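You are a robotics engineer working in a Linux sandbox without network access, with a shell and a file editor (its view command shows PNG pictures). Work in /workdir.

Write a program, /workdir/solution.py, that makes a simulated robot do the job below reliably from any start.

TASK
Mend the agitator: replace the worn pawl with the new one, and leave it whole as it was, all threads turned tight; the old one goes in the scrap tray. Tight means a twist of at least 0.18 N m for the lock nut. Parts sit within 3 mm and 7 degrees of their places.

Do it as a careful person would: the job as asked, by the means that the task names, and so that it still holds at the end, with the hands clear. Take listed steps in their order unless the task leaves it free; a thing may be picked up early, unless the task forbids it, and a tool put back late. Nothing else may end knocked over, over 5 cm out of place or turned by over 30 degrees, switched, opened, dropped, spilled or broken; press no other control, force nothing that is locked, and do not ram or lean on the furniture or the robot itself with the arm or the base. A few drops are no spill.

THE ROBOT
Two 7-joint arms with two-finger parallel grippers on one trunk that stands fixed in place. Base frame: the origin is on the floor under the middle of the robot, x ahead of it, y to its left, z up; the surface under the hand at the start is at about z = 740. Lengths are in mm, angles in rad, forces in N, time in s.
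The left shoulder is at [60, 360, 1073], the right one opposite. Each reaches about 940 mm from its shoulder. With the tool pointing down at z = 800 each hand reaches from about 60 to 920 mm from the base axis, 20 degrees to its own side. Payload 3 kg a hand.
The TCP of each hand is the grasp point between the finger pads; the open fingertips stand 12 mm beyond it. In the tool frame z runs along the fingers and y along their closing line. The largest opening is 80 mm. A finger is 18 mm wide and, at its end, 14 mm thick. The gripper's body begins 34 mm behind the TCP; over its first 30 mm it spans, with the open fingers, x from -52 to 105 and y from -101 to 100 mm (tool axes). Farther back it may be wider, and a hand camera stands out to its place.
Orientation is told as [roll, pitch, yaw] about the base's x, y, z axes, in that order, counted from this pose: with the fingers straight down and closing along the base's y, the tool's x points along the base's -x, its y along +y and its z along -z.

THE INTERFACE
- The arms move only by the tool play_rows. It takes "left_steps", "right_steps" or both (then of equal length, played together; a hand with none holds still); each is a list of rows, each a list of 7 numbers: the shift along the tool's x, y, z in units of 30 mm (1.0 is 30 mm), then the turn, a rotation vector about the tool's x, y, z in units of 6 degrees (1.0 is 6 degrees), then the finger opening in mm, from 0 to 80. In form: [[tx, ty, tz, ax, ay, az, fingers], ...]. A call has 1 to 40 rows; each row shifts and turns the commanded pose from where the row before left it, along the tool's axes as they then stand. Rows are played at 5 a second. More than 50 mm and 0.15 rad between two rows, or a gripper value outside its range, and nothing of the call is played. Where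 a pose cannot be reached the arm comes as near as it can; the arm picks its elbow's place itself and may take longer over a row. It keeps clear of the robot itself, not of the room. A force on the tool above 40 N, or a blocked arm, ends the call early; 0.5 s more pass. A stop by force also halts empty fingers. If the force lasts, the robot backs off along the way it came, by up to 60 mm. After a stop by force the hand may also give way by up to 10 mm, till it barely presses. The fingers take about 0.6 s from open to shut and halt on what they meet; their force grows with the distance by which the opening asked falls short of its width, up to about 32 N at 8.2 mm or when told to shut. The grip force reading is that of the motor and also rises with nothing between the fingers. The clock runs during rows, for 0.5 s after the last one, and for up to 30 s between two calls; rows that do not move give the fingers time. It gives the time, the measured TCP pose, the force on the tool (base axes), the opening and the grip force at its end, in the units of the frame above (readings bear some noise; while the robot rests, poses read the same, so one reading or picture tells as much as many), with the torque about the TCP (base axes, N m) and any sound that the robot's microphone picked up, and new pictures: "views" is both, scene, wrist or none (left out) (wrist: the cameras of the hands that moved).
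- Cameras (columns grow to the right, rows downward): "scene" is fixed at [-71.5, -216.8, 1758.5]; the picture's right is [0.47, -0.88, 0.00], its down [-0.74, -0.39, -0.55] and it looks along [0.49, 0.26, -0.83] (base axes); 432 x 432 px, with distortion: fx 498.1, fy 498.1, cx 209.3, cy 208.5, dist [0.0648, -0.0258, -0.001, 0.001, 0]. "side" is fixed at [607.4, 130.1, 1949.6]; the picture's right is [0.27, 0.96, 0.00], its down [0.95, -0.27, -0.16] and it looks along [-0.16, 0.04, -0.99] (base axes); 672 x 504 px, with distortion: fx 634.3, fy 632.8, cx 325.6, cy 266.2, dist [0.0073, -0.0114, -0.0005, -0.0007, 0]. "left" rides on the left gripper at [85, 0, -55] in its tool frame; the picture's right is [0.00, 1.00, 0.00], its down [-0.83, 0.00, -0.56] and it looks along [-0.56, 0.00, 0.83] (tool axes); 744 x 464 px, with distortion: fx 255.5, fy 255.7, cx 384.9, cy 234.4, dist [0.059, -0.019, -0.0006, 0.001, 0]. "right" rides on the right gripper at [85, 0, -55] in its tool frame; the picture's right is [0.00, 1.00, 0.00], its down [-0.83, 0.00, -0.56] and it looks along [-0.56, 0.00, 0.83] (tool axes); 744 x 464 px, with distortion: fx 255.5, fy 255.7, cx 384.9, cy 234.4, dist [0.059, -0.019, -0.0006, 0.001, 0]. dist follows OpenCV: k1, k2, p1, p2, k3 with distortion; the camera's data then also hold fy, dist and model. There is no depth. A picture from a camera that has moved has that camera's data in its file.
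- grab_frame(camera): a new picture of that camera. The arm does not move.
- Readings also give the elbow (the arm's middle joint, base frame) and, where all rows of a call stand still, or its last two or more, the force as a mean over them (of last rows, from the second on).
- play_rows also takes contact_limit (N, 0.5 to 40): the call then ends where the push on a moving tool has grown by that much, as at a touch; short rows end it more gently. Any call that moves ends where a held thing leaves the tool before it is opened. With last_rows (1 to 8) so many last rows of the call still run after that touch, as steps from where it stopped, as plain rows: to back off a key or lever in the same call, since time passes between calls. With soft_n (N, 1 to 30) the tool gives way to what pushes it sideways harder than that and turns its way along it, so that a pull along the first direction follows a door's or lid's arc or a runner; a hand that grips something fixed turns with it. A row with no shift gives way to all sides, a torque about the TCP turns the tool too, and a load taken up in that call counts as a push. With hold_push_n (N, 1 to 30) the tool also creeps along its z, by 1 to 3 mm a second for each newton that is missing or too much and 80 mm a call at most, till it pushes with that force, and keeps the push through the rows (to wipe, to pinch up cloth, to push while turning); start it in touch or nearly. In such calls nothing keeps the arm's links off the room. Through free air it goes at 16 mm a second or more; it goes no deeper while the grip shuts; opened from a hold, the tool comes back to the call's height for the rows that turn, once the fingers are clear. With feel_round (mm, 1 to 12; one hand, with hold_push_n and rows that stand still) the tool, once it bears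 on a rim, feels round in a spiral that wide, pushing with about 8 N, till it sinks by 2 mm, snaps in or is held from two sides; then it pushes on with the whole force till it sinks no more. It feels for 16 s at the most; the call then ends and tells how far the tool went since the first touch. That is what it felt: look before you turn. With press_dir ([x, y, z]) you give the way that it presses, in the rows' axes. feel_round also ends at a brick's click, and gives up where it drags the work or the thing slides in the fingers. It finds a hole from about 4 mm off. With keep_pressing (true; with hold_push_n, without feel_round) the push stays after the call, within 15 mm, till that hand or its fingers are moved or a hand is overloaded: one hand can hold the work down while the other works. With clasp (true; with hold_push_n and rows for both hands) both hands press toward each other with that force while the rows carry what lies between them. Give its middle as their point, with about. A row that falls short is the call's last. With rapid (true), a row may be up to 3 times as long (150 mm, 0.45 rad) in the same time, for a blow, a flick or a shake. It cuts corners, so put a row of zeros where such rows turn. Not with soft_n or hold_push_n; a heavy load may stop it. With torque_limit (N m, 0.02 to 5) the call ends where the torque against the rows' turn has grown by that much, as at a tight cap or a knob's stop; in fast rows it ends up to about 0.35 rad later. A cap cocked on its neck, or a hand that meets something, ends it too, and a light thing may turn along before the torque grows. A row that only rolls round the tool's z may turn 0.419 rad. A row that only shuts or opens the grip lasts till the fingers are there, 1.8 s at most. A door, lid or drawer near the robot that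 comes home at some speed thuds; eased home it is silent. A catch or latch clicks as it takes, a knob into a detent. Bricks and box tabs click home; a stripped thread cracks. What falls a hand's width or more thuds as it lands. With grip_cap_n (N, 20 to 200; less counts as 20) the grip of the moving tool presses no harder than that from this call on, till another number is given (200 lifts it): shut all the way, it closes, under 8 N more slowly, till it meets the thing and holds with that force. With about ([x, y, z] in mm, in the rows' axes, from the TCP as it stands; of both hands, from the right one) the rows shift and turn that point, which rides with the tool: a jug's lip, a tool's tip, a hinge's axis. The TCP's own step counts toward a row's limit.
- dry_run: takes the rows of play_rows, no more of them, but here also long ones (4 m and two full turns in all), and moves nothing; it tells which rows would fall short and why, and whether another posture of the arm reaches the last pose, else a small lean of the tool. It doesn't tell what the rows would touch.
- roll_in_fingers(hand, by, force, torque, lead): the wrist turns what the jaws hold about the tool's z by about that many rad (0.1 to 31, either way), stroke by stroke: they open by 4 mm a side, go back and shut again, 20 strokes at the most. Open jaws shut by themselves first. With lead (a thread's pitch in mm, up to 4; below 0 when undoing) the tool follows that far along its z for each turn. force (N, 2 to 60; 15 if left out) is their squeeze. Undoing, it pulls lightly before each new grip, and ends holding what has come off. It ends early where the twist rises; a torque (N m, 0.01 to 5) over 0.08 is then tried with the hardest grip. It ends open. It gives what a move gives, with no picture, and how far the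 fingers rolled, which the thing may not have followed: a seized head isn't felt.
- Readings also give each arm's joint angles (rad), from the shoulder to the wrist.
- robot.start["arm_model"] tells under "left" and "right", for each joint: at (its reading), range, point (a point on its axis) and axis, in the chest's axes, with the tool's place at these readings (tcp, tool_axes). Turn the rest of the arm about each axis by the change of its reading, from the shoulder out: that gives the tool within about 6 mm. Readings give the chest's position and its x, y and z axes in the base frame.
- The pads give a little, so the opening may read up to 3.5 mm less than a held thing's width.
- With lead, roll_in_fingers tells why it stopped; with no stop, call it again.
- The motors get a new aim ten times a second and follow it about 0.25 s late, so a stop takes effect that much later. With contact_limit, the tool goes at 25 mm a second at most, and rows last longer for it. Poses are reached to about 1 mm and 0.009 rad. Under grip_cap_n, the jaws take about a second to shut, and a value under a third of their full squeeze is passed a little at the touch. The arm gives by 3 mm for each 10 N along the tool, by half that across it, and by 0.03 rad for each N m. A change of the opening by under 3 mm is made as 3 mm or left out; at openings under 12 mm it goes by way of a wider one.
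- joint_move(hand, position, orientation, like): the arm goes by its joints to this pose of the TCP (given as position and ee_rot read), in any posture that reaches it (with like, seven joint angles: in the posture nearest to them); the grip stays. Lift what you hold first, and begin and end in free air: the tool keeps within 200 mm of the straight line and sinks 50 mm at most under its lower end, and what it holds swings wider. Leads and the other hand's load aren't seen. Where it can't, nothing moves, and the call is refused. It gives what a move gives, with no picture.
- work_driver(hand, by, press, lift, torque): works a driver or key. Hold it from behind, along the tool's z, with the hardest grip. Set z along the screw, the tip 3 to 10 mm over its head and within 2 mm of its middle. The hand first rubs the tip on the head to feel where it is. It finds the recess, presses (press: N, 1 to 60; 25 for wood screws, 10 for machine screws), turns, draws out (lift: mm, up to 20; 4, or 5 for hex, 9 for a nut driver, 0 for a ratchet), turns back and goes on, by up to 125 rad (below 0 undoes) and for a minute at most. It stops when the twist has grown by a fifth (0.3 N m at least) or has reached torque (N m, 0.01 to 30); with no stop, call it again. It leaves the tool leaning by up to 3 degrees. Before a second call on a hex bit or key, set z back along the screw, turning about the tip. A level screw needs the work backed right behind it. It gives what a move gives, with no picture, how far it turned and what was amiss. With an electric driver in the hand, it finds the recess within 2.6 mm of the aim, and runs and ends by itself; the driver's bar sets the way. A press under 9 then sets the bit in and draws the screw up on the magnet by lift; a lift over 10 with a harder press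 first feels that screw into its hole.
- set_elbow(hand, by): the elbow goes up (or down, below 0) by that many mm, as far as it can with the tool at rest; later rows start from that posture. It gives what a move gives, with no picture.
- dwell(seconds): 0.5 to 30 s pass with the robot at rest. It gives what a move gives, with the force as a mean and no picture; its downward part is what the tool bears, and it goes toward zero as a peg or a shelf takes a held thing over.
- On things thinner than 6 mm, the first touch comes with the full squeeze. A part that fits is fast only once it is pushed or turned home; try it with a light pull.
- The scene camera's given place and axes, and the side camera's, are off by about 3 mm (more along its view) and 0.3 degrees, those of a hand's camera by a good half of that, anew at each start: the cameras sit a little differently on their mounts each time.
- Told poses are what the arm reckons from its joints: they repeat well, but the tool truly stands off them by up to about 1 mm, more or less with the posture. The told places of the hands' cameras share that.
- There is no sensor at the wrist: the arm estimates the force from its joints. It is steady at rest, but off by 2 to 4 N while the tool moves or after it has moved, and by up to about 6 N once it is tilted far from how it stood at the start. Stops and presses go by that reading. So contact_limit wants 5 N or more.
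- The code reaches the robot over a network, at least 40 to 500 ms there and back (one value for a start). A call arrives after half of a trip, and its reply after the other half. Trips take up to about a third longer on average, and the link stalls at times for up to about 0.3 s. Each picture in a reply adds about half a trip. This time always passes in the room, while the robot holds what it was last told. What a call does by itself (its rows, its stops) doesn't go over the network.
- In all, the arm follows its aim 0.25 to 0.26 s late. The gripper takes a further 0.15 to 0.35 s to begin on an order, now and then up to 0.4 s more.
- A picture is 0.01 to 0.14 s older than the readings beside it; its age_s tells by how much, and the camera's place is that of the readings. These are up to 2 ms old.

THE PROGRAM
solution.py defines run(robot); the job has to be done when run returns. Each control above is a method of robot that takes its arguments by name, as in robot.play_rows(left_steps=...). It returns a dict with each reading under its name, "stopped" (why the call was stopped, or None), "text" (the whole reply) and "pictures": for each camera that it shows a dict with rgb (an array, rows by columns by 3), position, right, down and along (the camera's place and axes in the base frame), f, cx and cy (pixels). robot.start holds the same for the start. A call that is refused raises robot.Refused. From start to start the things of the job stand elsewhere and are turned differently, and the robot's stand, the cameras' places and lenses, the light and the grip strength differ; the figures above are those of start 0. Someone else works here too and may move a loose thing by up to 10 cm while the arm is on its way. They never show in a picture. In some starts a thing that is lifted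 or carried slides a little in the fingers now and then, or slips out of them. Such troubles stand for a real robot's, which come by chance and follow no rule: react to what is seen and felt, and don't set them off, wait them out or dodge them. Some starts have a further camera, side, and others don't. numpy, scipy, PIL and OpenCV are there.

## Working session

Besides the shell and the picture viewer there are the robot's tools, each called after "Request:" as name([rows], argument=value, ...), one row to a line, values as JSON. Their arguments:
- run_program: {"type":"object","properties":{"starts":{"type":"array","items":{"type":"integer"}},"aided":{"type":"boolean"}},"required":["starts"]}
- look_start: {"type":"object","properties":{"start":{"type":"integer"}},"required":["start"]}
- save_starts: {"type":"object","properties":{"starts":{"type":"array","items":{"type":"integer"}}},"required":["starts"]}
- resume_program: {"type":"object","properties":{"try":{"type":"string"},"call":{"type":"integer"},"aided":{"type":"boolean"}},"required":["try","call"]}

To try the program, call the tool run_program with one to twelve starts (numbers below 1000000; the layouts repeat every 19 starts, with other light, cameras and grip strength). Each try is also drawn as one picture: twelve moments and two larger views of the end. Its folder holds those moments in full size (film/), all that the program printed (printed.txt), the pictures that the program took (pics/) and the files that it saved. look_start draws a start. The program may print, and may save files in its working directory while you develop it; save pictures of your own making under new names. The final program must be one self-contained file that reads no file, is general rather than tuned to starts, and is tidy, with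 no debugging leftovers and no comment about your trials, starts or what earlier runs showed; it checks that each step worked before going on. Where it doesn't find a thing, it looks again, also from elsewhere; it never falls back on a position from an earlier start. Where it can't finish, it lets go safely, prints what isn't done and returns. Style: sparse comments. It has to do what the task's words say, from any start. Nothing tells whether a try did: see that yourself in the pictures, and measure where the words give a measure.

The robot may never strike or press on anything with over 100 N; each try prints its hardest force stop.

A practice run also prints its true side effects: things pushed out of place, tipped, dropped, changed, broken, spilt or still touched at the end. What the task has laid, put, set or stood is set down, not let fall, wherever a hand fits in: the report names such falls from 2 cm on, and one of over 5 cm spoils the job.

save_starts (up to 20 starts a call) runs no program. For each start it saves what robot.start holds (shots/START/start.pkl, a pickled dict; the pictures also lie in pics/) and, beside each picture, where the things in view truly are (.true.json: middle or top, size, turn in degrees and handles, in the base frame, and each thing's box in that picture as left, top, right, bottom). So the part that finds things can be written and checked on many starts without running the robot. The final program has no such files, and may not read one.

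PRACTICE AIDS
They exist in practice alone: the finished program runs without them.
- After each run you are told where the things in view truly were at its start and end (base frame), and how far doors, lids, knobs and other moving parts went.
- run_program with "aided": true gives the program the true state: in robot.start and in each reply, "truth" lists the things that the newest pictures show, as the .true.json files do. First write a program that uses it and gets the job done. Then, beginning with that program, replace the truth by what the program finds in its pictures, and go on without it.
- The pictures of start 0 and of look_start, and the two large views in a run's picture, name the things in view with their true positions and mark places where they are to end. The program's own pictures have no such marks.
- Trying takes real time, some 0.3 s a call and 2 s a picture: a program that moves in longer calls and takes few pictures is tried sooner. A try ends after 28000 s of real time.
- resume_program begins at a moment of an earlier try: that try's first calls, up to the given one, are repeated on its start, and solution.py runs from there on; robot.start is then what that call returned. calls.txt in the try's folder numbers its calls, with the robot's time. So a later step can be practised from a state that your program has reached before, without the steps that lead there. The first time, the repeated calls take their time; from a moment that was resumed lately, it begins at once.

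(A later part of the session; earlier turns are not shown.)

```bash
cd /workdir && sed -n 1,420p final.py
```

```text
"""Replace the worn pawl of a washing machine agitator.

Cap, lock nut, auger and retainer are taken off and parked, the pawls are swapped and
the stack is built up again. Lengths are in mm and angles in degrees, in the base frame.
"""
import copy
from contextlib import suppress
from dataclasses import dataclass
from functools import partial
from itertools import product

import cv2
import numpy as np
from scipy import ndimage, optimize
from scipy.spatial import ConvexHull
from scipy.spatial.transform import Rotation

UP = np.array([0.0, 0.0, 1.0])
TOOL_DOWN = np.diag([-1.0, 1.0, -1.0])
CAMERA = np.array([85.0, 0.0, -55.0])
# The outline of an open finger's pad as the hand's camera sees it, in the tool frame.
PAD = np.array([[9.1, 48.6, 9.1], [9.1, 38.5, 9.0], [-0.5, 41.5, 13.5], [-0.3, 41.5, 11.9], [-3.3, 40.0, 12.0],
                [-7.3, 40.0, 10.2], [-7.6, 40.0, 5.9], [-8.0, 41.5, 3.9], [-11.2, 41.5, 2.8], [-9.3, 40.4, -5.2],
                [-9.6, 48.7, -5.2], [7.1, 48.5, -5.2], [9.1, 49.0, -5.7], [9.1, 49.5, 7.4]])

TABLE = 740.0
TRAY_FLOOR = TABLE + 4
SHAFT_TOP = TABLE + 213
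TALLEST = TABLE + 270
HIGH = TABLE + 360
PAWL_CIRCLE = 26.0
PLATE = 115.0
FOREARM = 60.0
# Places round the agitator from which the whole table can be seen: x, y and the hand's yaw.
SEARCH_STANDS = [(-160, 0, 0), (-160, 260, 0), (-160, -260, 0), (-160, 500, 0), (-160, -500, 0),
                 (60, 170, -40), (60, -170, 40), (140, -330, 0)]


class Failed(Exception):
    """A step could not be done."""


class Unreachable(Failed):
    """A hand can't get to a pose."""


class Misplaced(Failed):
    """A part does not sit where it belongs."""


class Dropped(Failed):
    """A held part has left the fingers."""

    def __init__(self, arm, part):
        super().__init__(f"the {part.name} slipped out of the fingers")
        self.arm, self.part = arm, part


def turn(axis, degrees):
    return Rotation.from_euler(axis, degrees, degrees=True).as_matrix()


def hand_pose(yaw=0.0, lean=0.0):
    """Tool axes; a positive lean lifts the camera's side, a negative one lowers it."""
    return turn("z", yaw) @ turn("y", lean) @ TOOL_DOWN


def yaw_of(axes):
    return float(np.degrees(np.arctan2(-axes[0, 1], axes[1, 1])))


def lean_of(axes):
    return float(np.degrees(np.arctan2(axes[2, 0], -axes[2, 2])))


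def heading(yaw):
    return turn("z", yaw)[:, 0]


def bearing(vector):
    return float(np.degrees(np.arctan2(vector[1], vector[0])))


def wrap(degrees, period=360.0):
    return (degrees + period / 2) % period - period / 2


def at(point, z):
    return np.array([point[0], point[1], z], float)


def norm(vector):
    return float(np.linalg.norm(vector))


def apart(a, b):
    """Distance as seen from above."""
    return norm(np.subtract(a[:2], b[:2]))


def angle_between(a, b):
    return float(np.degrees(Rotation.from_matrix(a.T @ b).magnitude()))


def rings(*profile, count=32):
    """Points of a round body, from pairs of radius and height."""
    angles = np.linspace(0, 2 * np.pi, count, endpoint=False)
    return np.concatenate([np.c_[r * np.cos(angles), r * np.sin(angles), np.full(count, z)] for r, z in profile])


def box(xs, ys, zs):
    return np.array([[x, y, z] for x in xs for y in ys for z in zs], float)


def hand_points(opening):
    """Points on the fingers, palm, camera and wrist, in the tool frame."""
    half, across = opening / 2, np.linspace(-101, 101, 9)
    return np.concatenate([
        box((-9, 9), (-half - 14, -half, half, half + 14), (12, -5)), box((-10, 10), (-half - 28, half + 28), (-20,)),
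        box((-19, 0, 19), across, (-34,)), box((-30, 30), across, (-64, -100)), box((-52,), (-18, 18), (-44, -80)),
        box((78, 93), (-20, 20), (-49,)), box((50, 110), (-20, 20), (-72,)),
        rings((52, -105), (52, -160), (55, -230), count=8)])


class View:
    """A picture with its camera. Colours are taken relative to the table top."""

    def __init__(self, picture, origin=None, table_colour=None):
        self.origin = np.array(picture["position"] if origin is None else origin, float)
        self.axes = np.array([picture["right"], picture["down"], picture["along"]], float)
        self.focal = np.array([picture["f"], picture.get("fy", picture["f"])], float)
        self.middle = np.array([picture["cx"], picture["cy"]], float)
        self.distortion = np.array(picture.get("dist", np.zeros(5)), float)
        rgb = cv2.GaussianBlur(picture["rgb"].astype(np.float32), (0, 0), 0.8) + 2
        self.hidden = np.zeros(rgb.shape[:2], np.uint8)
        self.table_colour = self.usual_colour(rgb) if table_colour is None else table_colour
        rgb /= self.table_colour
        total = rgb.sum(axis=2)
        red, blue = (rgb[..., 0] - rgb[..., 1]) / total, (rgb[..., 2] - rgb[..., 1]) / total
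        tint = cv2.GaussianBlur(red, (0, 0), 1.0), cv2.GaussianBlur(blue, (0, 0), 1.0)
        self.table = (np.abs(tint[0]) < 0.03) & (np.abs(tint[1]) < 0.03) & (tint[0] + tint[1] < 0.035)
        level = np.median(total[self.table] if self.table.any() else total)
        shade, warmth = np.log(level / total), 3 * (rgb[..., 0] - rgb[..., 2]) / level
        grey = np.minimum((tint[0] + tint[1]) / 0.08, 2.0 - np.abs(tint[0] - tint[1]) / 0.05).clip(0, 1)
        self.paints = {
            "blue": np.minimum((blue - red) / 0.27, blue / 0.15).clip(0, 1.2),
            "orange": np.minimum(warmth / 0.7, (0.06 - blue - 0.3 * red) / 0.04).clip(0, 1.2),
            "red": (np.minimum(red, red + blue) / 0.35).clip(0, 1.2),
            "brown": np.minimum((red - blue) / 0.13, np.minimum((0.27 - red) / 0.07, (0.4 - warmth) / 0.1)).clip(0, 1),
            "black": grey * (0.6 + 3 * shade).clip(0, 1),
            "white": grey * (1.4 - 3 * shade).clip(0, 1),
            "dark": shade,
            "light": -shade,
        }

    def usual_colour(self, rgb):
        grid = np.stack(np.meshgrid(np.arange(300.0, 850, 10), np.arange(-400.0, 600, 10), TABLE), -1)
        pixels = self.project(grid.reshape(-1, 3))
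        column, row = pixels[self.shows(pixels)].round().astype(int).T
        colours = rgb[row, column]
        return np.median(colours / colours.sum(axis=1, keepdims=True), axis=0)

    def project(self, points):
        local = (np.asarray(points, float) - self.origin) @ self.axes.T
        depth = np.maximum(local[..., 2], 1.0)
        x, y = local[..., 0] / depth, local[..., 1] / depth
        k1, k2, p1, p2, k3 = self.distortion
        r = np.minimum(x * x + y * y, 3.5)
        gain = 1 + r * (k1 + r * (k2 + r * k3))
        cross = 2 * np.clip(x * y, -2, 2)
        bent = [x * gain + p1 * cross + p2 * (r + 2 * np.minimum(x * x, r)),
                y * gain + p2 * cross + p1 * (r + 2 * np.minimum(y * y, r))]
        return np.stack(bent, axis=-1) * self.focal + self.middle

    def on_level(self, pixel, z):
        """Where the ray through a pixel meets a level plane; None if it never does."""
        flat = ((np.asarray(pixel, float) - self.middle) / self.focal).reshape(1, 1, 2)
        ray = np.r_[cv2.undistortPoints(flat, np.eye(3), self.distortion).ravel(), 1.0] @ self.axes
        if ray[2] > -0.05 or self.origin[2] <= z:
            return None
        return self.origin + ray * (z - self.origin[2]) / ray[2]

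    def shows(self, pixels, border=2):
        height, width = self.hidden.shape
        column, row = np.moveaxis(pixels, -1, 0)
        inside = (column >= border) & (column < width - 1 - border) & (row >= border) & (row < height - 1 - border)
        row, column = (np.where(inside, index, 0).astype(int) for index in (row, column))
        return inside & (self.hidden[row, column] == 0)

    def silhouette(self, points):
        return cv2.convexHull(self.project(points).clip(-3000, 3000).astype(np.float32))

    def hide(self, points):
        cv2.fillConvexPoly(self.hidden, self.silhouette(points).round().astype(np.int32), 1)

    def without(self, bodies):
        view = copy.copy(self)
        view.hidden = self.hidden.copy()
        for points in bodies:
            view.hide(points)
        return view

    def sample(self, paint, pixels):
        return ndimage.map_coordinates(self.paints[paint], [pixels[..., 1], pixels[..., 0]], order=1, mode="nearest")

    def blobs(self, paint):
        """Convex outlines of the solid patches of a paint; black ones have to stand out from the dark base plate."""
        if paint != "black":
            return self.patches(paint, 0.45)
        return [hull for level in (0.45, 0.68) for hull in self.patches(paint, level)
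                if self.sample(paint, (hull + centroid(hull)) / 2).max() > 0.68]

    def patches(self, paint, level):
        mask = ((self.paints[paint] > level) & (self.hidden == 0)).astype(np.uint8)
        if paint in ("black", "white", "brown"):
            mask = cv2.morphologyEx(mask, cv2.MORPH_OPEN, np.ones((3, 3), np.uint8))
        hulls = []
        for contour in cv2.findContours(mask, cv2.RETR_LIST, cv2.CHAIN_APPROX_SIMPLE)[0]:
            area = -cv2.contourArea(contour, oriented=True)
            corners = (contour + [[-0.5, -0.5], [0.5, -0.5], [0.5, 0.5], [-0.5, 0.5]]).astype(np.float32)
            hull = cv2.convexHull(corners.reshape(-1, 1, 2))
            if area > max(12, 0.5 * cv2.contourArea(hull)):
                hulls.append(hull)
        return hulls

    def open_table(self):
        """The large patches of table colour, without the likes of it on other things."""
        solid = cv2.morphologyEx(self.table.astype(np.uint8), cv2.MORPH_OPEN, np.ones((5, 5), np.uint8))
        _, patches, stats, _ = cv2.connectedComponentsWithStats(solid, connectivity=4)
        return (solid > 0) & (stats[patches, cv2.CC_STAT_AREA] > 0.05 * solid.size)

    def table_share(self, pixels):
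        column, row = pixels[self.shows(pixels)].astype(int).T
        return self.table[row, column].sum() / len(pixels)

    def table_around(self, outline):
        blend, normals = outline_samples(outline.reshape(-1, 2), True)
        return self.table_share(blend @ outline.reshape(-1, 2) + 6 * normals)


def centroid(outline):
    moments = cv2.moments(outline)
    return np.array([moments["m10"], moments["m01"]]) / max(moments["m00"], 1e-9)


def overlap(a, b):
    common = cv2.intersectConvexConvex(a, b)[0]
    return common / max(cv2.contourArea(a) + cv2.contourArea(b) - common, 1e-9)


def outline_samples(pixels, convex):
    """Weights that blend the pixels into samples along their outline, and outward normals."""
    ring = np.arange(len(pixels))
    if convex:
        ring = cv2.convexHull(pixels.astype(np.float32), returnPoints=False).ravel()
    if cv2.contourArea(pixels[ring].astype(np.float32), oriented=True) < 0:
        ring = ring[::-1]
    edges = pixels[np.roll(ring, -1)] - pixels[ring]
    lengths = np.linalg.norm(edges, axis=1) + 1e-9
    ends = np.cumsum(lengths)
    count = int(np.clip(ends[-1] / 1.5, 24, 160))
    along = (np.arange(count) + 0.5) * ends[-1] / count
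    edge = np.searchsorted(ends, along)
    share = (ends[edge] - along) / lengths[edge]
    blend = np.zeros((count, len(pixels)))
    blend[np.arange(count), ring[edge]] = share
    blend[np.arange(count), np.roll(ring, -1)[edge]] += 1 - share
    return blend, edges[edge, ::-1] * [1, -1] / lengths[edge, None]


def fit_outline(views, model, doubt, reach=8.0, convex=True):
    """Fit a model's outline to the edges in the views.

    model maps small changes of pose to pairs of paint and points; doubt is the expected size of
    each change. Gives the changes and the share of the visible outline that lies on an edge, in
    the view where that is least.
    """
    doubt = np.array(doubt, float)
    change = np.zeros(len(doubt))
    for span in (reach, 0.6 * reach, 2.5, 2.0):
        steps = np.arange(-span - 2, span + 2.1, 0.5)
        bodies = model(change)
        nudged = [model(change + step) for step in 0.01 * np.eye(len(doubt))]
        gaps, slopes, owners, visible = [], [], [], np.zeros(len(views))
        for number, view in enumerate(views):
            for i, (paint, points) in enumerate(bodies):
                blend, normals = outline_samples(view.project(points).clip(-3000, 3000), convex)
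                pixels = view.project(blend @ points)
                profile = view.sample(paint, pixels[:, None] + steps[:, None] * normals[:, None])
                drop = profile[:, :-6] - profile[:, 6:]
                peak = 1 + (drop * (1 - 0.3 * (steps[3:-3] / span) ** 2))[:, 1:-1].argmax(axis=1)
                before, top, after = (drop[np.arange(len(peak)), peak + k] for k in (-1, 0, 1))
                between = 0.25 * (after - before) / np.maximum(2 * top - before - after, 1e-6)
                gap = steps[3 + peak] + between.clip(-0.5, 0.5)
                slope = np.stack([((view.project(blend @ other[i][1]) - pixels) * normals).sum(axis=1) / 0.01
                                  for other in nudged], axis=1)
                shown = view.shows(pixels + 3 * normals) & view.shows(pixels - 3 * normals)
                used = shown & (top > 0.15)
                visible[number] += shown.sum()
                gaps.append(gap[used])
                slopes.append(slope[used])
                owners += [number] * used.sum()
        gaps, slopes = np.concatenate(gaps), np.concatenate(slopes)
        step, rest = np.zeros(len(doubt)), gaps
        for scale in np.geomspace(span, 0.35 * span, 6):
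            weighted = slopes.T * 0.2 / (1 + (rest / scale) ** 2) ** 2
            step = np.linalg.solve(weighted @ slopes + np.diag(doubt ** -2), weighted @ gaps - change / doubt ** 2)
            rest = gaps - slopes @ step
        change = change + step
    hits = np.bincount(np.array(owners, int), np.abs(rest) < 1.5, len(views))
    return change, float(min(hits[visible > 11] / visible[visible > 11], default=0.0))


def best_shift(views, bodies, radius):
    """The level shift that lays the bodies' outlines best on edges, by trying them all."""
    steps = np.linspace(-radius, radius, 19)
    shifts = box(steps, steps, (0,))
    score = -1e-3 * np.linalg.norm(shifts, axis=1) / radius
    for view in views:
        for paint, points in bodies:
            blend, normals = outline_samples(view.project(points).clip(-3000, 3000), True)
            pixels = view.project(shifts[:, None] + blend @ points)
            drop = view.sample(paint, pixels - 3 * normals) - view.sample(paint, pixels + 3 * normals)
            score += (drop.clip(-0.5, 0.5) * view.shows(pixels)).mean(axis=1)
    return shifts[score.argmax()]


class Part:
    """A loose thing: its shape about its middle, where it is and how it lies.

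    level is the height of its middle when fitted, perch how much higher it sits when merely laid on.
    neck and waist are height and width of where it is held when upright and when toppled.
    place is "seat", "table", "hand", "tray" or "lost"; doubt is how far off the centre may be.
    tumbled says that it may lie any way up, examined that this has been checked from close by.
    """

    def __init__(self, name, paint, points, level=0.0, perch=0.0, neck=(0, None), waist=(0, None), tilts=(90, 180)):
        self.name, self.paint, self.points = name, paint, points
        self.level, self.perch, self.neck, self.waist = TABLE + level, perch, neck, waist
        self.round_body = len(points) > 30
        self.rests = [np.eye(3)] + [turn("y", tilt) @ turn("z", spin) for tilt in tilts
                                    for spin in ((0,) if self.round_body or tilt == 180 else (0, 90, 180, 270))]
        self.place, self.centre, self.yaw, self.rest, self.doubt = "seat", None, 0.0, self.rests[0], np.inf
        self.tumbled = self.examined = False
        self.seat, self.misses, self.second_looks = None, [], 1

    def __eq__(self, other):
        return self.name == other.name

    @property
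    def axes(self):
        return turn("z", self.yaw) @ self.rest

    @property
    def tilt(self):
        return float(np.degrees(np.arccos(self.rest[2, 2])))

    @property
    def upright(self):
        return self.tilt < 1

    @property
    def lying(self):
        return 1 < self.tilt < 179

    @property
    def has_yaw(self):
        return self.lying or not self.round_body

    @property
    def half_height(self):
        return float(-(self.points @ self.rest[2]).min())

    @property
    def top(self):
        return at(self.centre, self.body()[:, 2].max())

    @property
    def radius(self):
        return float(np.linalg.norm((self.points @ self.rest.T)[:, :2], axis=1).max())

    def body(self, shift=(0.0, 0.0, 0.0), twist=0.0, tilt=(0.0, 0.0)):
        return self.centre + shift + self.points @ (turn("xyz", (*tilt, twist)) @ self.axes).T

    def posed(self, centre, yaw, rest):
        other = copy.copy(self)
        other.place, other.centre, other.yaw, other.rest = "table", centre, yaw, rest
        return other

    def guesses(self):
        """Copies of the part where it is thought to be: upright, as last seen and on its head."""
        return [self.posed(at(self.centre, TABLE - (self.points @ rest[2]).min()), self.yaw, rest)
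                for rest in (self.rests[0], self.rest, self.rests[-1])]

    def lay(self, spot, axes, level=TABLE):
        """Take the pose into which the part sinks when it is let go with these axes."""
        if self.round_body and axes[2, 2] < 0.9:
            axes = axes @ turn("z", bearing(-axes[2]))
        self.rest = max(self.rests, key=lambda rest: rest[2] @ axes[2])
        self.yaw = bearing(axes @ self.rest[0])
        self.place, self.centre = "table", at(spot, level + self.half_height)

    def lose(self, tumbled=True):
        self.place, self.tumbled, self.examined = "lost", self.tumbled or tumbled, False

    def ruled_out(self, point):
        return sum(apart(point, miss) < 25 for miss in self.misses) > 1

    def sightings(self, view, level=TABLE):
        """Copies of the part in the poses that would explain a patch of the picture, the best first."""
        found = []
        for outline in view.blobs(self.paint):
            if level == TABLE and view.table_around(outline) < 0.35:
                continue
            for rest in self.rests if self.tumbled else self.rests[:1]:
                points = self.points @ rest.T
                height = level - points[:, 2].min()
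                middle = view.on_level(centroid(outline), height)
                size = 0 if middle is None else cv2.contourArea(view.silhouette(middle + points))
                if not 0.3 < size / cv2.contourArea(outline) < 3:
```

```bash
cd /workdir && sed -n 420,860p final.py
```

```text
                if not 0.3 < size / cv2.contourArea(outline) < 3:
                    continue
                trials = []
                for yaw in [self.yaw] if self.round_body and abs(rest[2, 2]) > 0.99 else range(0, 360, 10):
                    turned = points @ turn("z", yaw).T
                    seen = view.on_level(centroid(view.silhouette(middle + turned)), height)
                    if seen is not None:
                        trial = self.posed(2 * middle - seen, yaw, rest)
                        match = overlap(outline, view.silhouette(trial.centre + turned))
                        trials.append((match + self.likeness(trial), trial))
                found += sorted(trials, key=lambda trial: -trial[0])[:1]
        return [trial for match, trial in sorted(found, key=lambda trial: -trial[0]) if match > 0.72]

    def fit_patches(self, views):
        """Fit the part to its patches in the views that show most of it and by itself; gives their overlap."""
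        shares = [view.shows(view.project(self.body()), 6).mean() for view in views]
        pairs = [(view, outline) for view, share in zip(views, shares) if share >= max(0.75, *shares)
                 for outline in view.blobs(self.paint) if overlap(outline, view.silhouette(self.body())) > 0.65]
        if not pairs:
            return 0.0

        def misfit(change):
            body = self.body(at(change, 0), change[2])
            return -np.mean([overlap(outline, view.silhouette(body)) for view, outline in pairs])

        options = {"initial_simplex": np.r_[[[0, 0, 0]], np.diag([6, 6, 15])], "xatol": 0.3}
        fit = optimize.minimize(misfit, np.zeros(3), method="Nelder-Mead", options=options)
        if -fit.fun < 0.87:
            return 0.0
        self.centre, self.yaw, self.doubt = self.centre + at(fit.x, 0), self.yaw + fit.x[2], 3.0
        return -fit.fun

    def likeness(self, other):
        """A small bonus that settles for the known way up, and for lying low, where outlines can't tell."""
        lower = self.half_height - other.half_height if self.round_body else 0.0
        return 0.015 * (self.axes[:, 2] @ other.axes[:, 2] - 1) + 0.002 * lower

    def track(self, view, others, farthest, least_shown):
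        """Take the part's place from a picture, where that knows better."""
        taken = [other for other in others if other.paint == self.paint]
        found = []
        for seen in self.sightings(view):
            distance = norm(seen.centre - view.origin)
            seen.doubt = 0.015 * distance ** 2 / (view.origin[2] - seen.centre[2]) + 0.15 * seen.radius
            shown = view.shows(view.project(seen.body()), 6).mean()
            if (distance < farthest and shown >= least_shown and not self.ruled_out(seen.centre)
                    and all(apart(seen.centre, other.centre) > other.radius for other in taken)):
                found.append(seen)
        if self.place != "lost":
            same = [seen for seen in found if apart(seen.centre, self.centre) < seen.doubt + self.doubt]
            if same:
                found = same if same[0].doubt < self.doubt else []
            elif view.table_share(view.project(self.centre + 0.6 * self.points @ self.axes.T)) > 0.3:
                found = [seen for seen in found if apart(seen.centre, self.centre) < 160]
            else:
                found = []
        if found:
            self.adopt(found[0])
            self.examined = False

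    def adopt(self, other):
        self.place, self.doubt = "table", other.doubt
        self.centre, self.yaw, self.rest = other.centre, other.yaw, other.rest


class Room:
    """The free table top and what stands in the hands' way."""

    CELL = 10.0
    WORK_AREA = 660.0
    CORNER = np.array([0.0, -900.0])
    AGITATOR = ((110, 30), (90, 55), (70, 80), (52, 100), (40, 128), (20, SHAFT_TOP - TABLE))

    def __init__(self, parts):
        self.parts = parts
        self.axis = None
        index = np.stack(np.meshgrid(np.arange(130), np.arange(200), indexing="ij"), axis=-1)
        self.cells = np.dstack([self.CORNER + self.CELL * index, np.full(index.shape[:2], TABLE)])
        self.bare = np.zeros(index.shape[:2], bool)
        self.explained = np.zeros_like(self.bare)
        self.from_edge = self.from_tall = np.full(self.bare.shape, 1e3)

    def distances(self, point):
        return np.linalg.norm(self.cells[..., :2] - point[:2], axis=-1)

    def to_edge(self, point):
        return self.from_edge.flat[self.distances(point).argmin()]

    def standing(self, skip=()):
        return [part for part in self.parts
                if part.place in ("seat", "table") and part.centre is not None and part not in skip]

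    def agitator_body(self, skirt=False):
        return self.axis + rings((112, 14) if skirt else (80, 30), (58, 150), (20, SHAFT_TOP - TABLE))

    def in_front(self, part, eye):
        """The bodies that may cover a part on the table."""
        others = [(other.centre, other.centre + 1.05 * (other.body() - other.centre))
                  for other in self.standing([part]) if other.place == "table"] + [(self.axis, self.agitator_body())]
        return [body for centre, body in others if apart(centre, eye) < apart(part.centre, eye)]

    def on_plate(self, part):
        return np.abs(part.body() - self.axis)[:, :2].max(axis=1).min() < PLATE + 4

    def mark(self, view):
        """Note the bare table that a picture shows; what is never seen bare counts as tall."""
        pixels = view.project(self.cells)
        shown = view.shows(pixels)
        column, row = pixels[shown].round().astype(int).T
        self.bare[shown] |= view.open_table()[row, column]
        for centre, radius in [(self.axis, 150)] + [(part.centre, part.radius) for part in self.standing()]:
            self.explained |= self.distances(centre) < radius + 25
        clear = ndimage.binary_opening(self.bare | self.explained, iterations=2)
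        patches = ndimage.label(ndimage.binary_closing(clear, iterations=2))[0]
        clear = patches == patches.flat[self.distances(self.axis).argmin()]
        # The wall has the table's colour, so the near edge is read where the wall is far.
        far_from_wall = np.abs(self.cells[0, :, 1] - self.axis[1] + 150) < 300
        near_edge = int(np.median(clear[:, far_from_wall].argmax(axis=0)))
        clear[:near_edge] = False
        self.from_edge = self.CELL * ndimage.distance_transform_edt(clear)
        clear[:near_edge + 4] = True
        self.from_tall = self.CELL * (ndimage.distance_transform_edt(clear) - ndimage.distance_transform_edt(~clear))

    def obstacles(self, points, skip=(), agitator=True):
        """For each thing on the table, the points' level distances from it and its height."""
        index = (points[..., :2] - self.CORNER) / self.CELL
        yield ndimage.map_coordinates(self.from_tall, np.moveaxis(index, -1, 0), order=1, mode="nearest"), TALLEST
        columns = [(part.centre, part.radius, part.top[2])
                   for part in self.standing(skip) if agitator or part.place != "seat"]
        if agitator and self.axis is not None:
            columns += [(self.axis, radius, TABLE + height) for radius, height in self.AGITATOR]
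        for centre, radius, top in columns:
            yield np.linalg.norm(points[..., :2] - centre[:2], axis=-1) - radius, top

    def clearance(self, points, skip=(), agitator=True):
        """The least gap between the points and the things on the table or the wall's side of the work area."""
        gaps = [np.maximum(distance, points[:, 2] - top) for distance, top in self.obstacles(points, skip, agitator)]
        return float(np.min(gaps + [self.axis[1] + self.WORK_AREA - points[:, 1]]))

    def safe_height(self, points, margin=15.0):
        heights = [np.where(distance < margin, top, TABLE + margin) for distance, top in self.obstacles(points)]
        return np.max(heights, axis=0) + margin

    def free_spots(self, part, near):
        """Spots with room for the part, the roomy ones close to a point first."""
        edge = self.from_edge - part.radius
        plate = np.abs(self.cells - self.axis)[..., :2].max(axis=-1) - PLATE - 10
        others = [self.distances(other.centre) - other.radius for other in self.standing([part])]
        gap = np.min([plate] + others, axis=0) - part.radius
        cost = 0.5 * self.distances(near) - np.minimum(gap, 70) - np.minimum(edge, 100)
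        cost[(edge < 35) | (gap < 30) | (self.distances(self.axis) > self.WORK_AREA - 140)] = np.inf
        cost, cells = cost[::3, ::3].ravel(), self.cells[::3, ::3].reshape(-1, 3)
        return [cells[i] for i in np.argsort(cost) if np.isfinite(cost[i])]


class Kinematics:
    """The arm's chain, used to choose postures and to judge reach."""

    def __init__(self, start, side):
        model = start["arm_model"][side]
        chest = np.array(start["chest axes"], float).T
        origin = np.array(start["chest position"], float)
        self.zero = np.array(model["at"], float)
        self.low, self.high = np.array(model["range"], float).T
        self.points = np.array(model["point"], float) @ chest.T + origin
        self.axes = np.array(model["axis"], float) @ chest.T
        self.axes /= np.linalg.norm(self.axes, axis=1)[:, None]
        self.tcp = chest @ model["tcp"] + origin
        self.tool = chest @ np.array(model["tool_axes"], float).T
        self.shoulder, self.mirror = self.points[0], -np.sign(self.axes[0, 2])
        self.solved = {}

    def forward(self, q):
        turns = Rotation.from_rotvec(self.axes * (q - self.zero)[:, None]).as_matrix()
        rot, shift = np.eye(3), np.zeros(3)
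        points, axes = np.empty((7, 3)), np.empty((7, 3))
        for i in range(7):
            points[i], axes[i] = rot @ self.points[i] + shift, rot @ self.axes[i]
            shift = shift + rot @ (self.points[i] - turns[i] @ self.points[i])
            rot = rot @ turns[i]
        return rot @ self.tcp + shift, rot @ self.tool, points, axes

    def descend(self, q, position, axes):
        for _ in range(60):
            tcp, tool, points, joint_axes = self.forward(q)
            error = np.r_[(position - tcp) / 400, Rotation.from_matrix(axes @ tool.T).as_rotvec()]
            if norm(error) < 1e-3:
                return q
            jacobian = np.c_[np.cross(joint_axes, tcp - points) / 400, joint_axes].T
            step = jacobian.T @ np.linalg.solve(jacobian @ jacobian.T + 2e-3 * np.eye(6), error)
            q = np.clip(q + step / max(1.0, np.abs(step).max() / 0.4), self.low, self.high)
        return None

    def ease(self, q):
        """How far a posture is from joint limits and from the stretched arm, in rad."""
        return float(min((q - self.low).min(), (self.high - q).min(), q[3] - 0.47))

    def solve(self, position, axes):
        """An elbow-up posture for the pose and its ease; (None, -1) if there is none."""
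        key = tuple(np.r_[position / 4, 30 * axes.ravel()].round())
        if key not in self.solved:
            self.solved[key] = self.best_posture(position, axes)
        return self.solved[key]

    def best_posture(self, position, axes):
        best, best_score = None, -np.inf
        way = -self.mirror * np.radians(bearing(position - self.shoulder))
        roll = (way + self.mirror * np.radians(yaw_of(axes)) - self.low[6] + 0.25) % (2 * np.pi) + self.low[6] - 0.25
        for spread in (0.0, -0.5, 0.5):
            seed = [way - spread, 0.3, spread, 1.9, 0.0, 0.9, roll]
            q = self.descend(np.clip(seed, self.low, self.high), position, axes)
            if q is not None:
                score = min(self.ease(q), 0.4) - 0.1 * abs(q[2]) - 0.05 * abs(q[4])
                if score > best_score:
                    best, best_score = q, score
        return (None, -1.0) if best is None else (best, self.ease(best))

    def leading_to(self, target, position, axes):
        """The posture at a position from which a straight move ends in the best one for the target."""
        q = self.solve(target, axes)[0]
        for point in np.linspace(target, position, 7):
            q = None if q is None else self.descend(q, point, axes)
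        return q if q is not None and self.ease(q) > 0.05 else self.solve(position, axes)[0]

    def forearm(self, q):
        """Middles of balls that cover the forearm, which bows to one side, and the wrist."""
        _, _, points, axes = self.forward(q)
        back, aside, up = self.mirror * axes[4:]
        bow = np.array([[0, 0], [0, 75], [65, 75], [130, 70], [190, 35], [250, 0], [320, 0], [384, 0]])
        return np.r_[points[5] + bow @ [back, -aside], [points[6] + 107 * up]]


class Arm:
    """Moves one hand in the base frame and keeps track of its commanded pose and its load."""

    def __init__(self, robot, side):
        self.robot, self.side, self.sign = robot, side, 1 if side == "left" else -1
        self.chain = Kinematics(robot.start, side)
        self.home = np.array([380.0, 520.0 * self.sign, 1150.0])
        self.opening, self.sounds, self.barred, self.bumped = 80.0, "", [], False
        self.load = self.load_offset = self.load_axes = self.load_width = None
        self.mount, self.table_colour, self.calibrated = CAMERA.copy(), None, False
        self.read(robot.start)
        self.resync()
        self.first_view = self.view()

    def read(self, reply):
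        self.reply = reply
        self.position = np.array(reply[f"{self.side}_position"], float)
        self.axes = Rotation.from_euler("xyz", reply[f"{self.side}_ee_rot"]).as_matrix() @ TOOL_DOWN
        self.width = reply[f"{self.side}_gripper_width"]
        self.sounds += "".join(line for line in reply["text"].splitlines() if line.startswith("heard"))
        if self.load and (self.width < 0.5 * self.load_width or "left the tool" in (reply["stopped"] or "")):
            part, self.load = self.load, None
            part.centre = self.position + self.axes @ self.load_offset
            self.resync()
            raise Dropped(self, part)
        return reply

    def resync(self):
        self.aim, self.aim_axes = self.position.copy(), self.axes.copy()

    def view(self):
        """The picture of the last reply; the open fingers in it tell how the camera is mounted."""
        view = View(self.reply["pictures"][self.side], self.position + self.axes @ self.mount, self.table_colour)
        self.table_colour = view.table_colour
        if not self.calibrated and self.width > 79.5:
            shift, match = fit_outline([view], lambda change: [
                ("dark", self.position + (PAD * [1, side, 1] - change) @ self.axes.T) for side in (1, -1)],
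                (2, 2, 2), reach=12, convex=False)
            if match > 0.7:
                self.mount, self.calibrated = CAMERA + shift, True
                view.origin = self.position + self.axes @ self.mount
        half = self.width / 2
        for side in (1, -1):
            pad = np.r_[box((-10, 10), (half - 1, half + 15), (13,)), box((-10, 10), (half - 1, half + 19), (-6,))]
            link = np.r_[box((-11, 11), (half + 6, half + 19), (-5,)), box((-11, 11), (half + 4, half + 45), (-45,))]
            for points in (pad, link):
                view.hide(self.position + points * [1, side, 1] @ self.axes.T)
        return view

    def look(self):
        self.play([self.still()], views="wrist")
        return self.view()

    def load_points(self):
        return self.load_offset + self.load.points @ self.load_axes.T

    def points(self, position, axes):
        """Points on the hand and its load at a pose."""
        points = hand_points(self.load_width if self.load else max(self.opening, self.width))
        if self.load:
            body = np.concatenate([self.load.points[::2] * [share, share, 1] for share in (1, 0.5, 0)])
            points = np.r_[points, self.load_offset + body @ self.load_axes.T]
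        return position + points @ axes.T

    def gap_at_home(self, points):
        """How far the points stay, seen from above, from this arm while it waits."""
        line = np.linspace(self.chain.shoulder, self.home, 5)
        return float(np.linalg.norm((points[:, None] - line)[..., :2], axis=-1).min()) - 130

    def high_point(self, position, axes):
        """A point high over a position, drawn in toward the shoulder if that is out of reach."""
        for share in np.arange(0, 0.4, 0.04):
            point = at(position + share * (self.chain.shoulder - position), max(HIGH, position[2]))
            if self.chain.solve(point, axes)[1] > 0.12:
                return point
        return at(position, max(HIGH, position[2]))

    def wrist_yaw(self, position, axes):
        """The hand's yaw, counted so that the wrist never has to turn past its end."""
        middle = bearing(position - self.chain.shoulder) - 45 * self.sign
        return middle + wrap(yaw_of(axes) - middle)

    def path(self, start, end, step, spin):
        """Evenly spaced poses along a straight line, without the first."""
        (here, here_axes), (there, there_axes) = start, end
        yaw = self.wrist_yaw(there, there_axes) - self.wrist_yaw(here, here_axes)
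        if angle_between(here_axes, there_axes) < 10:
            yaw = wrap(yaw)
        tilt = Rotation.from_matrix(here_axes.T @ turn("z", -yaw) @ there_axes).as_rotvec()
        count = int(np.ceil(max(1.0, norm(there - here) / step, (abs(yaw) + np.degrees(norm(tilt))) / spin)))
        return [(here + share * (there - here),
                 turn("z", share * yaw) @ here_axes @ Rotation.from_rotvec(share * tilt).as_matrix())
                for share in np.arange(1, count + 1) / count]

    def rows(self, poses):
        rows = []
        for (here, here_axes), (there, there_axes) in zip([(self.aim, self.aim_axes)] + poses, poses):
            twist = Rotation.from_matrix(here_axes.T @ there_axes).as_rotvec(degrees=True)
            rows.append([float(value) for value in (*here_axes.T @ (there - here) / 30, *twist / 6, self.opening)])
        return rows

    def still(self):
        return [0.0] * 6 + [self.opening]

    def play(self, rows, **options):
        return self.read(self.robot.play_rows(**{f"{self.side}_steps": rows}, **options))

    def through(self, corners, step, spin, start=None):
        starts = [start or (self.aim, self.aim_axes)] + corners
        return [pose for here, there in zip(starts, corners) for pose in self.path(here, there, step, spin)]

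    def postures(self, corners):
        """The joint angles that the arm is likely to pass through."""
        postures = [np.array(self.reply[f"{self.side}_joint angles"], float)]
        for pose in self.through(corners, 60, 20):
            posture = self.chain.descend(postures[-1], *pose)
            postures.append(postures[-1] if posture is None else posture)
        return postures

    def can_follow(self, corners):
        poses = self.through(corners, 50, 15)
        poses = [poses[round(i)] for i in np.linspace(0, len(poses) - 1, min(len(poses), 40))]
        return "fall short" not in self.robot.dry_run(**{f"{self.side}_steps": self.rows(poses)})["text"]

    def move(self, position, axes=None, step=35.0, via=(), **options):
        """Go in a straight line, or by way of other poses; True if the move ran to its end."""
        axes = self.aim_axes if axes is None else axes
        rows = self.rows(self.through([*via, (position, axes)], step, 8.2))
        for first in range(0, len(rows), 40):
            if self.play(rows[first:first + 40], **options)["stopped"]:
                self.resync()
                return False
        if norm(self.position - position) > 3 or angle_between(self.axes, axes) > 2:
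            self.resync()
            return False
        # The aim is not reported, so its estimate is drawn toward the readings.
        drift = Rotation.from_matrix(axes.T @ self.axes).as_rotvec()
        self.aim = position + 0.5 * (self.position - position)
        self.aim_axes = axes @ Rotation.from_rotvec(0.5 * drift).as_matrix()
        return True

    def go(self, position, axes=None, step=35.0, via=()):
        """A move through free air, which has to arrive."""
        axes = self.aim_axes if axes is None else axes
        if self.move(position, axes, step, via):
            return
        self.bumped = bool(self.reply["stopped"])
        self.fingers(self.opening)
        if self.bumped or norm(self.position - position) > 40 or not self.move(position, axes, step):
            self.give_up(position, axes)

    def give_up(self, position, axes):
        self.barred.append((position, axes))
        raise Unreachable(f"the {self.side} hand could not get to {np.round(position)}")

    def is_barred(self, position, axes):
        return any(apart(position, point) < 45 and angle_between(axes, pose) < 11 for point, pose in self.barred)

    def settle(self, position, axes):
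        """Arrive precisely; the arm ignores steps under a millimetre, so it retries from above."""
        self.go(position, axes, step=12)
        for _ in range(3):
            if apart(self.position, position) <= 0.5 and angle_between(self.axes, axes) < 0.6:
                return
            self.go(position + 3 * UP, axes)
            self.go(position, axes)

    def lower(self, target, axes, step=3.0):
        """Go down to a touch a little past the target; gives the height left over it."""
        for _ in range(3):
            before = self.position[2]
            arrived = self.move(target - 4 * UP, axes, step=step, contact_limit=6)
            if arrived or self.position[2] < target[2] + 1.5 or before - self.position[2] < 1.0:
                break
        return float(self.position[2] - target[2])

    def swing(self, position, axes, target=None):
        """Go by the joints, into a good posture for the pose or a later target; False if there is no such way."""
        posture = self.chain.leading_to(position if target is None else target, position, axes)
        if posture is None:
            return False
        angles = Rotation.from_matrix(axes @ TOOL_DOWN).as_euler("xyz")
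        try:
            self.read(self.robot.joint_move(hand=self.side, position=position.tolist(), orientation=angles.tolist(),
                                            like=posture.tolist()))
        except self.robot.Refused:
            return False
        self.resync()
        return True

    def fingers(self, opening):
        self.opening = float(opening)
        if opening > 0:
            self.load = None
        self.play([self.still()] * 2)

    def press_down(self, newtons, rows=5, **options):
        self.play([self.still()] * rows, hold_push_n=newtons, press_dir=(self.aim_axes.T @ -UP).tolist(), **options)
        self.resync()
        return self.reply["stopped"] or ""

    def roll(self, **options):
        """Turn the nut stroke by stroke; gives why that stopped."""
        self.load = None
        self.read(self.robot.roll_in_fingers(hand=self.side, **options))
        self.resync()
        self.opening = float(np.clip(self.width, 0, 80))
        return self.reply["stopped"] or ""
```

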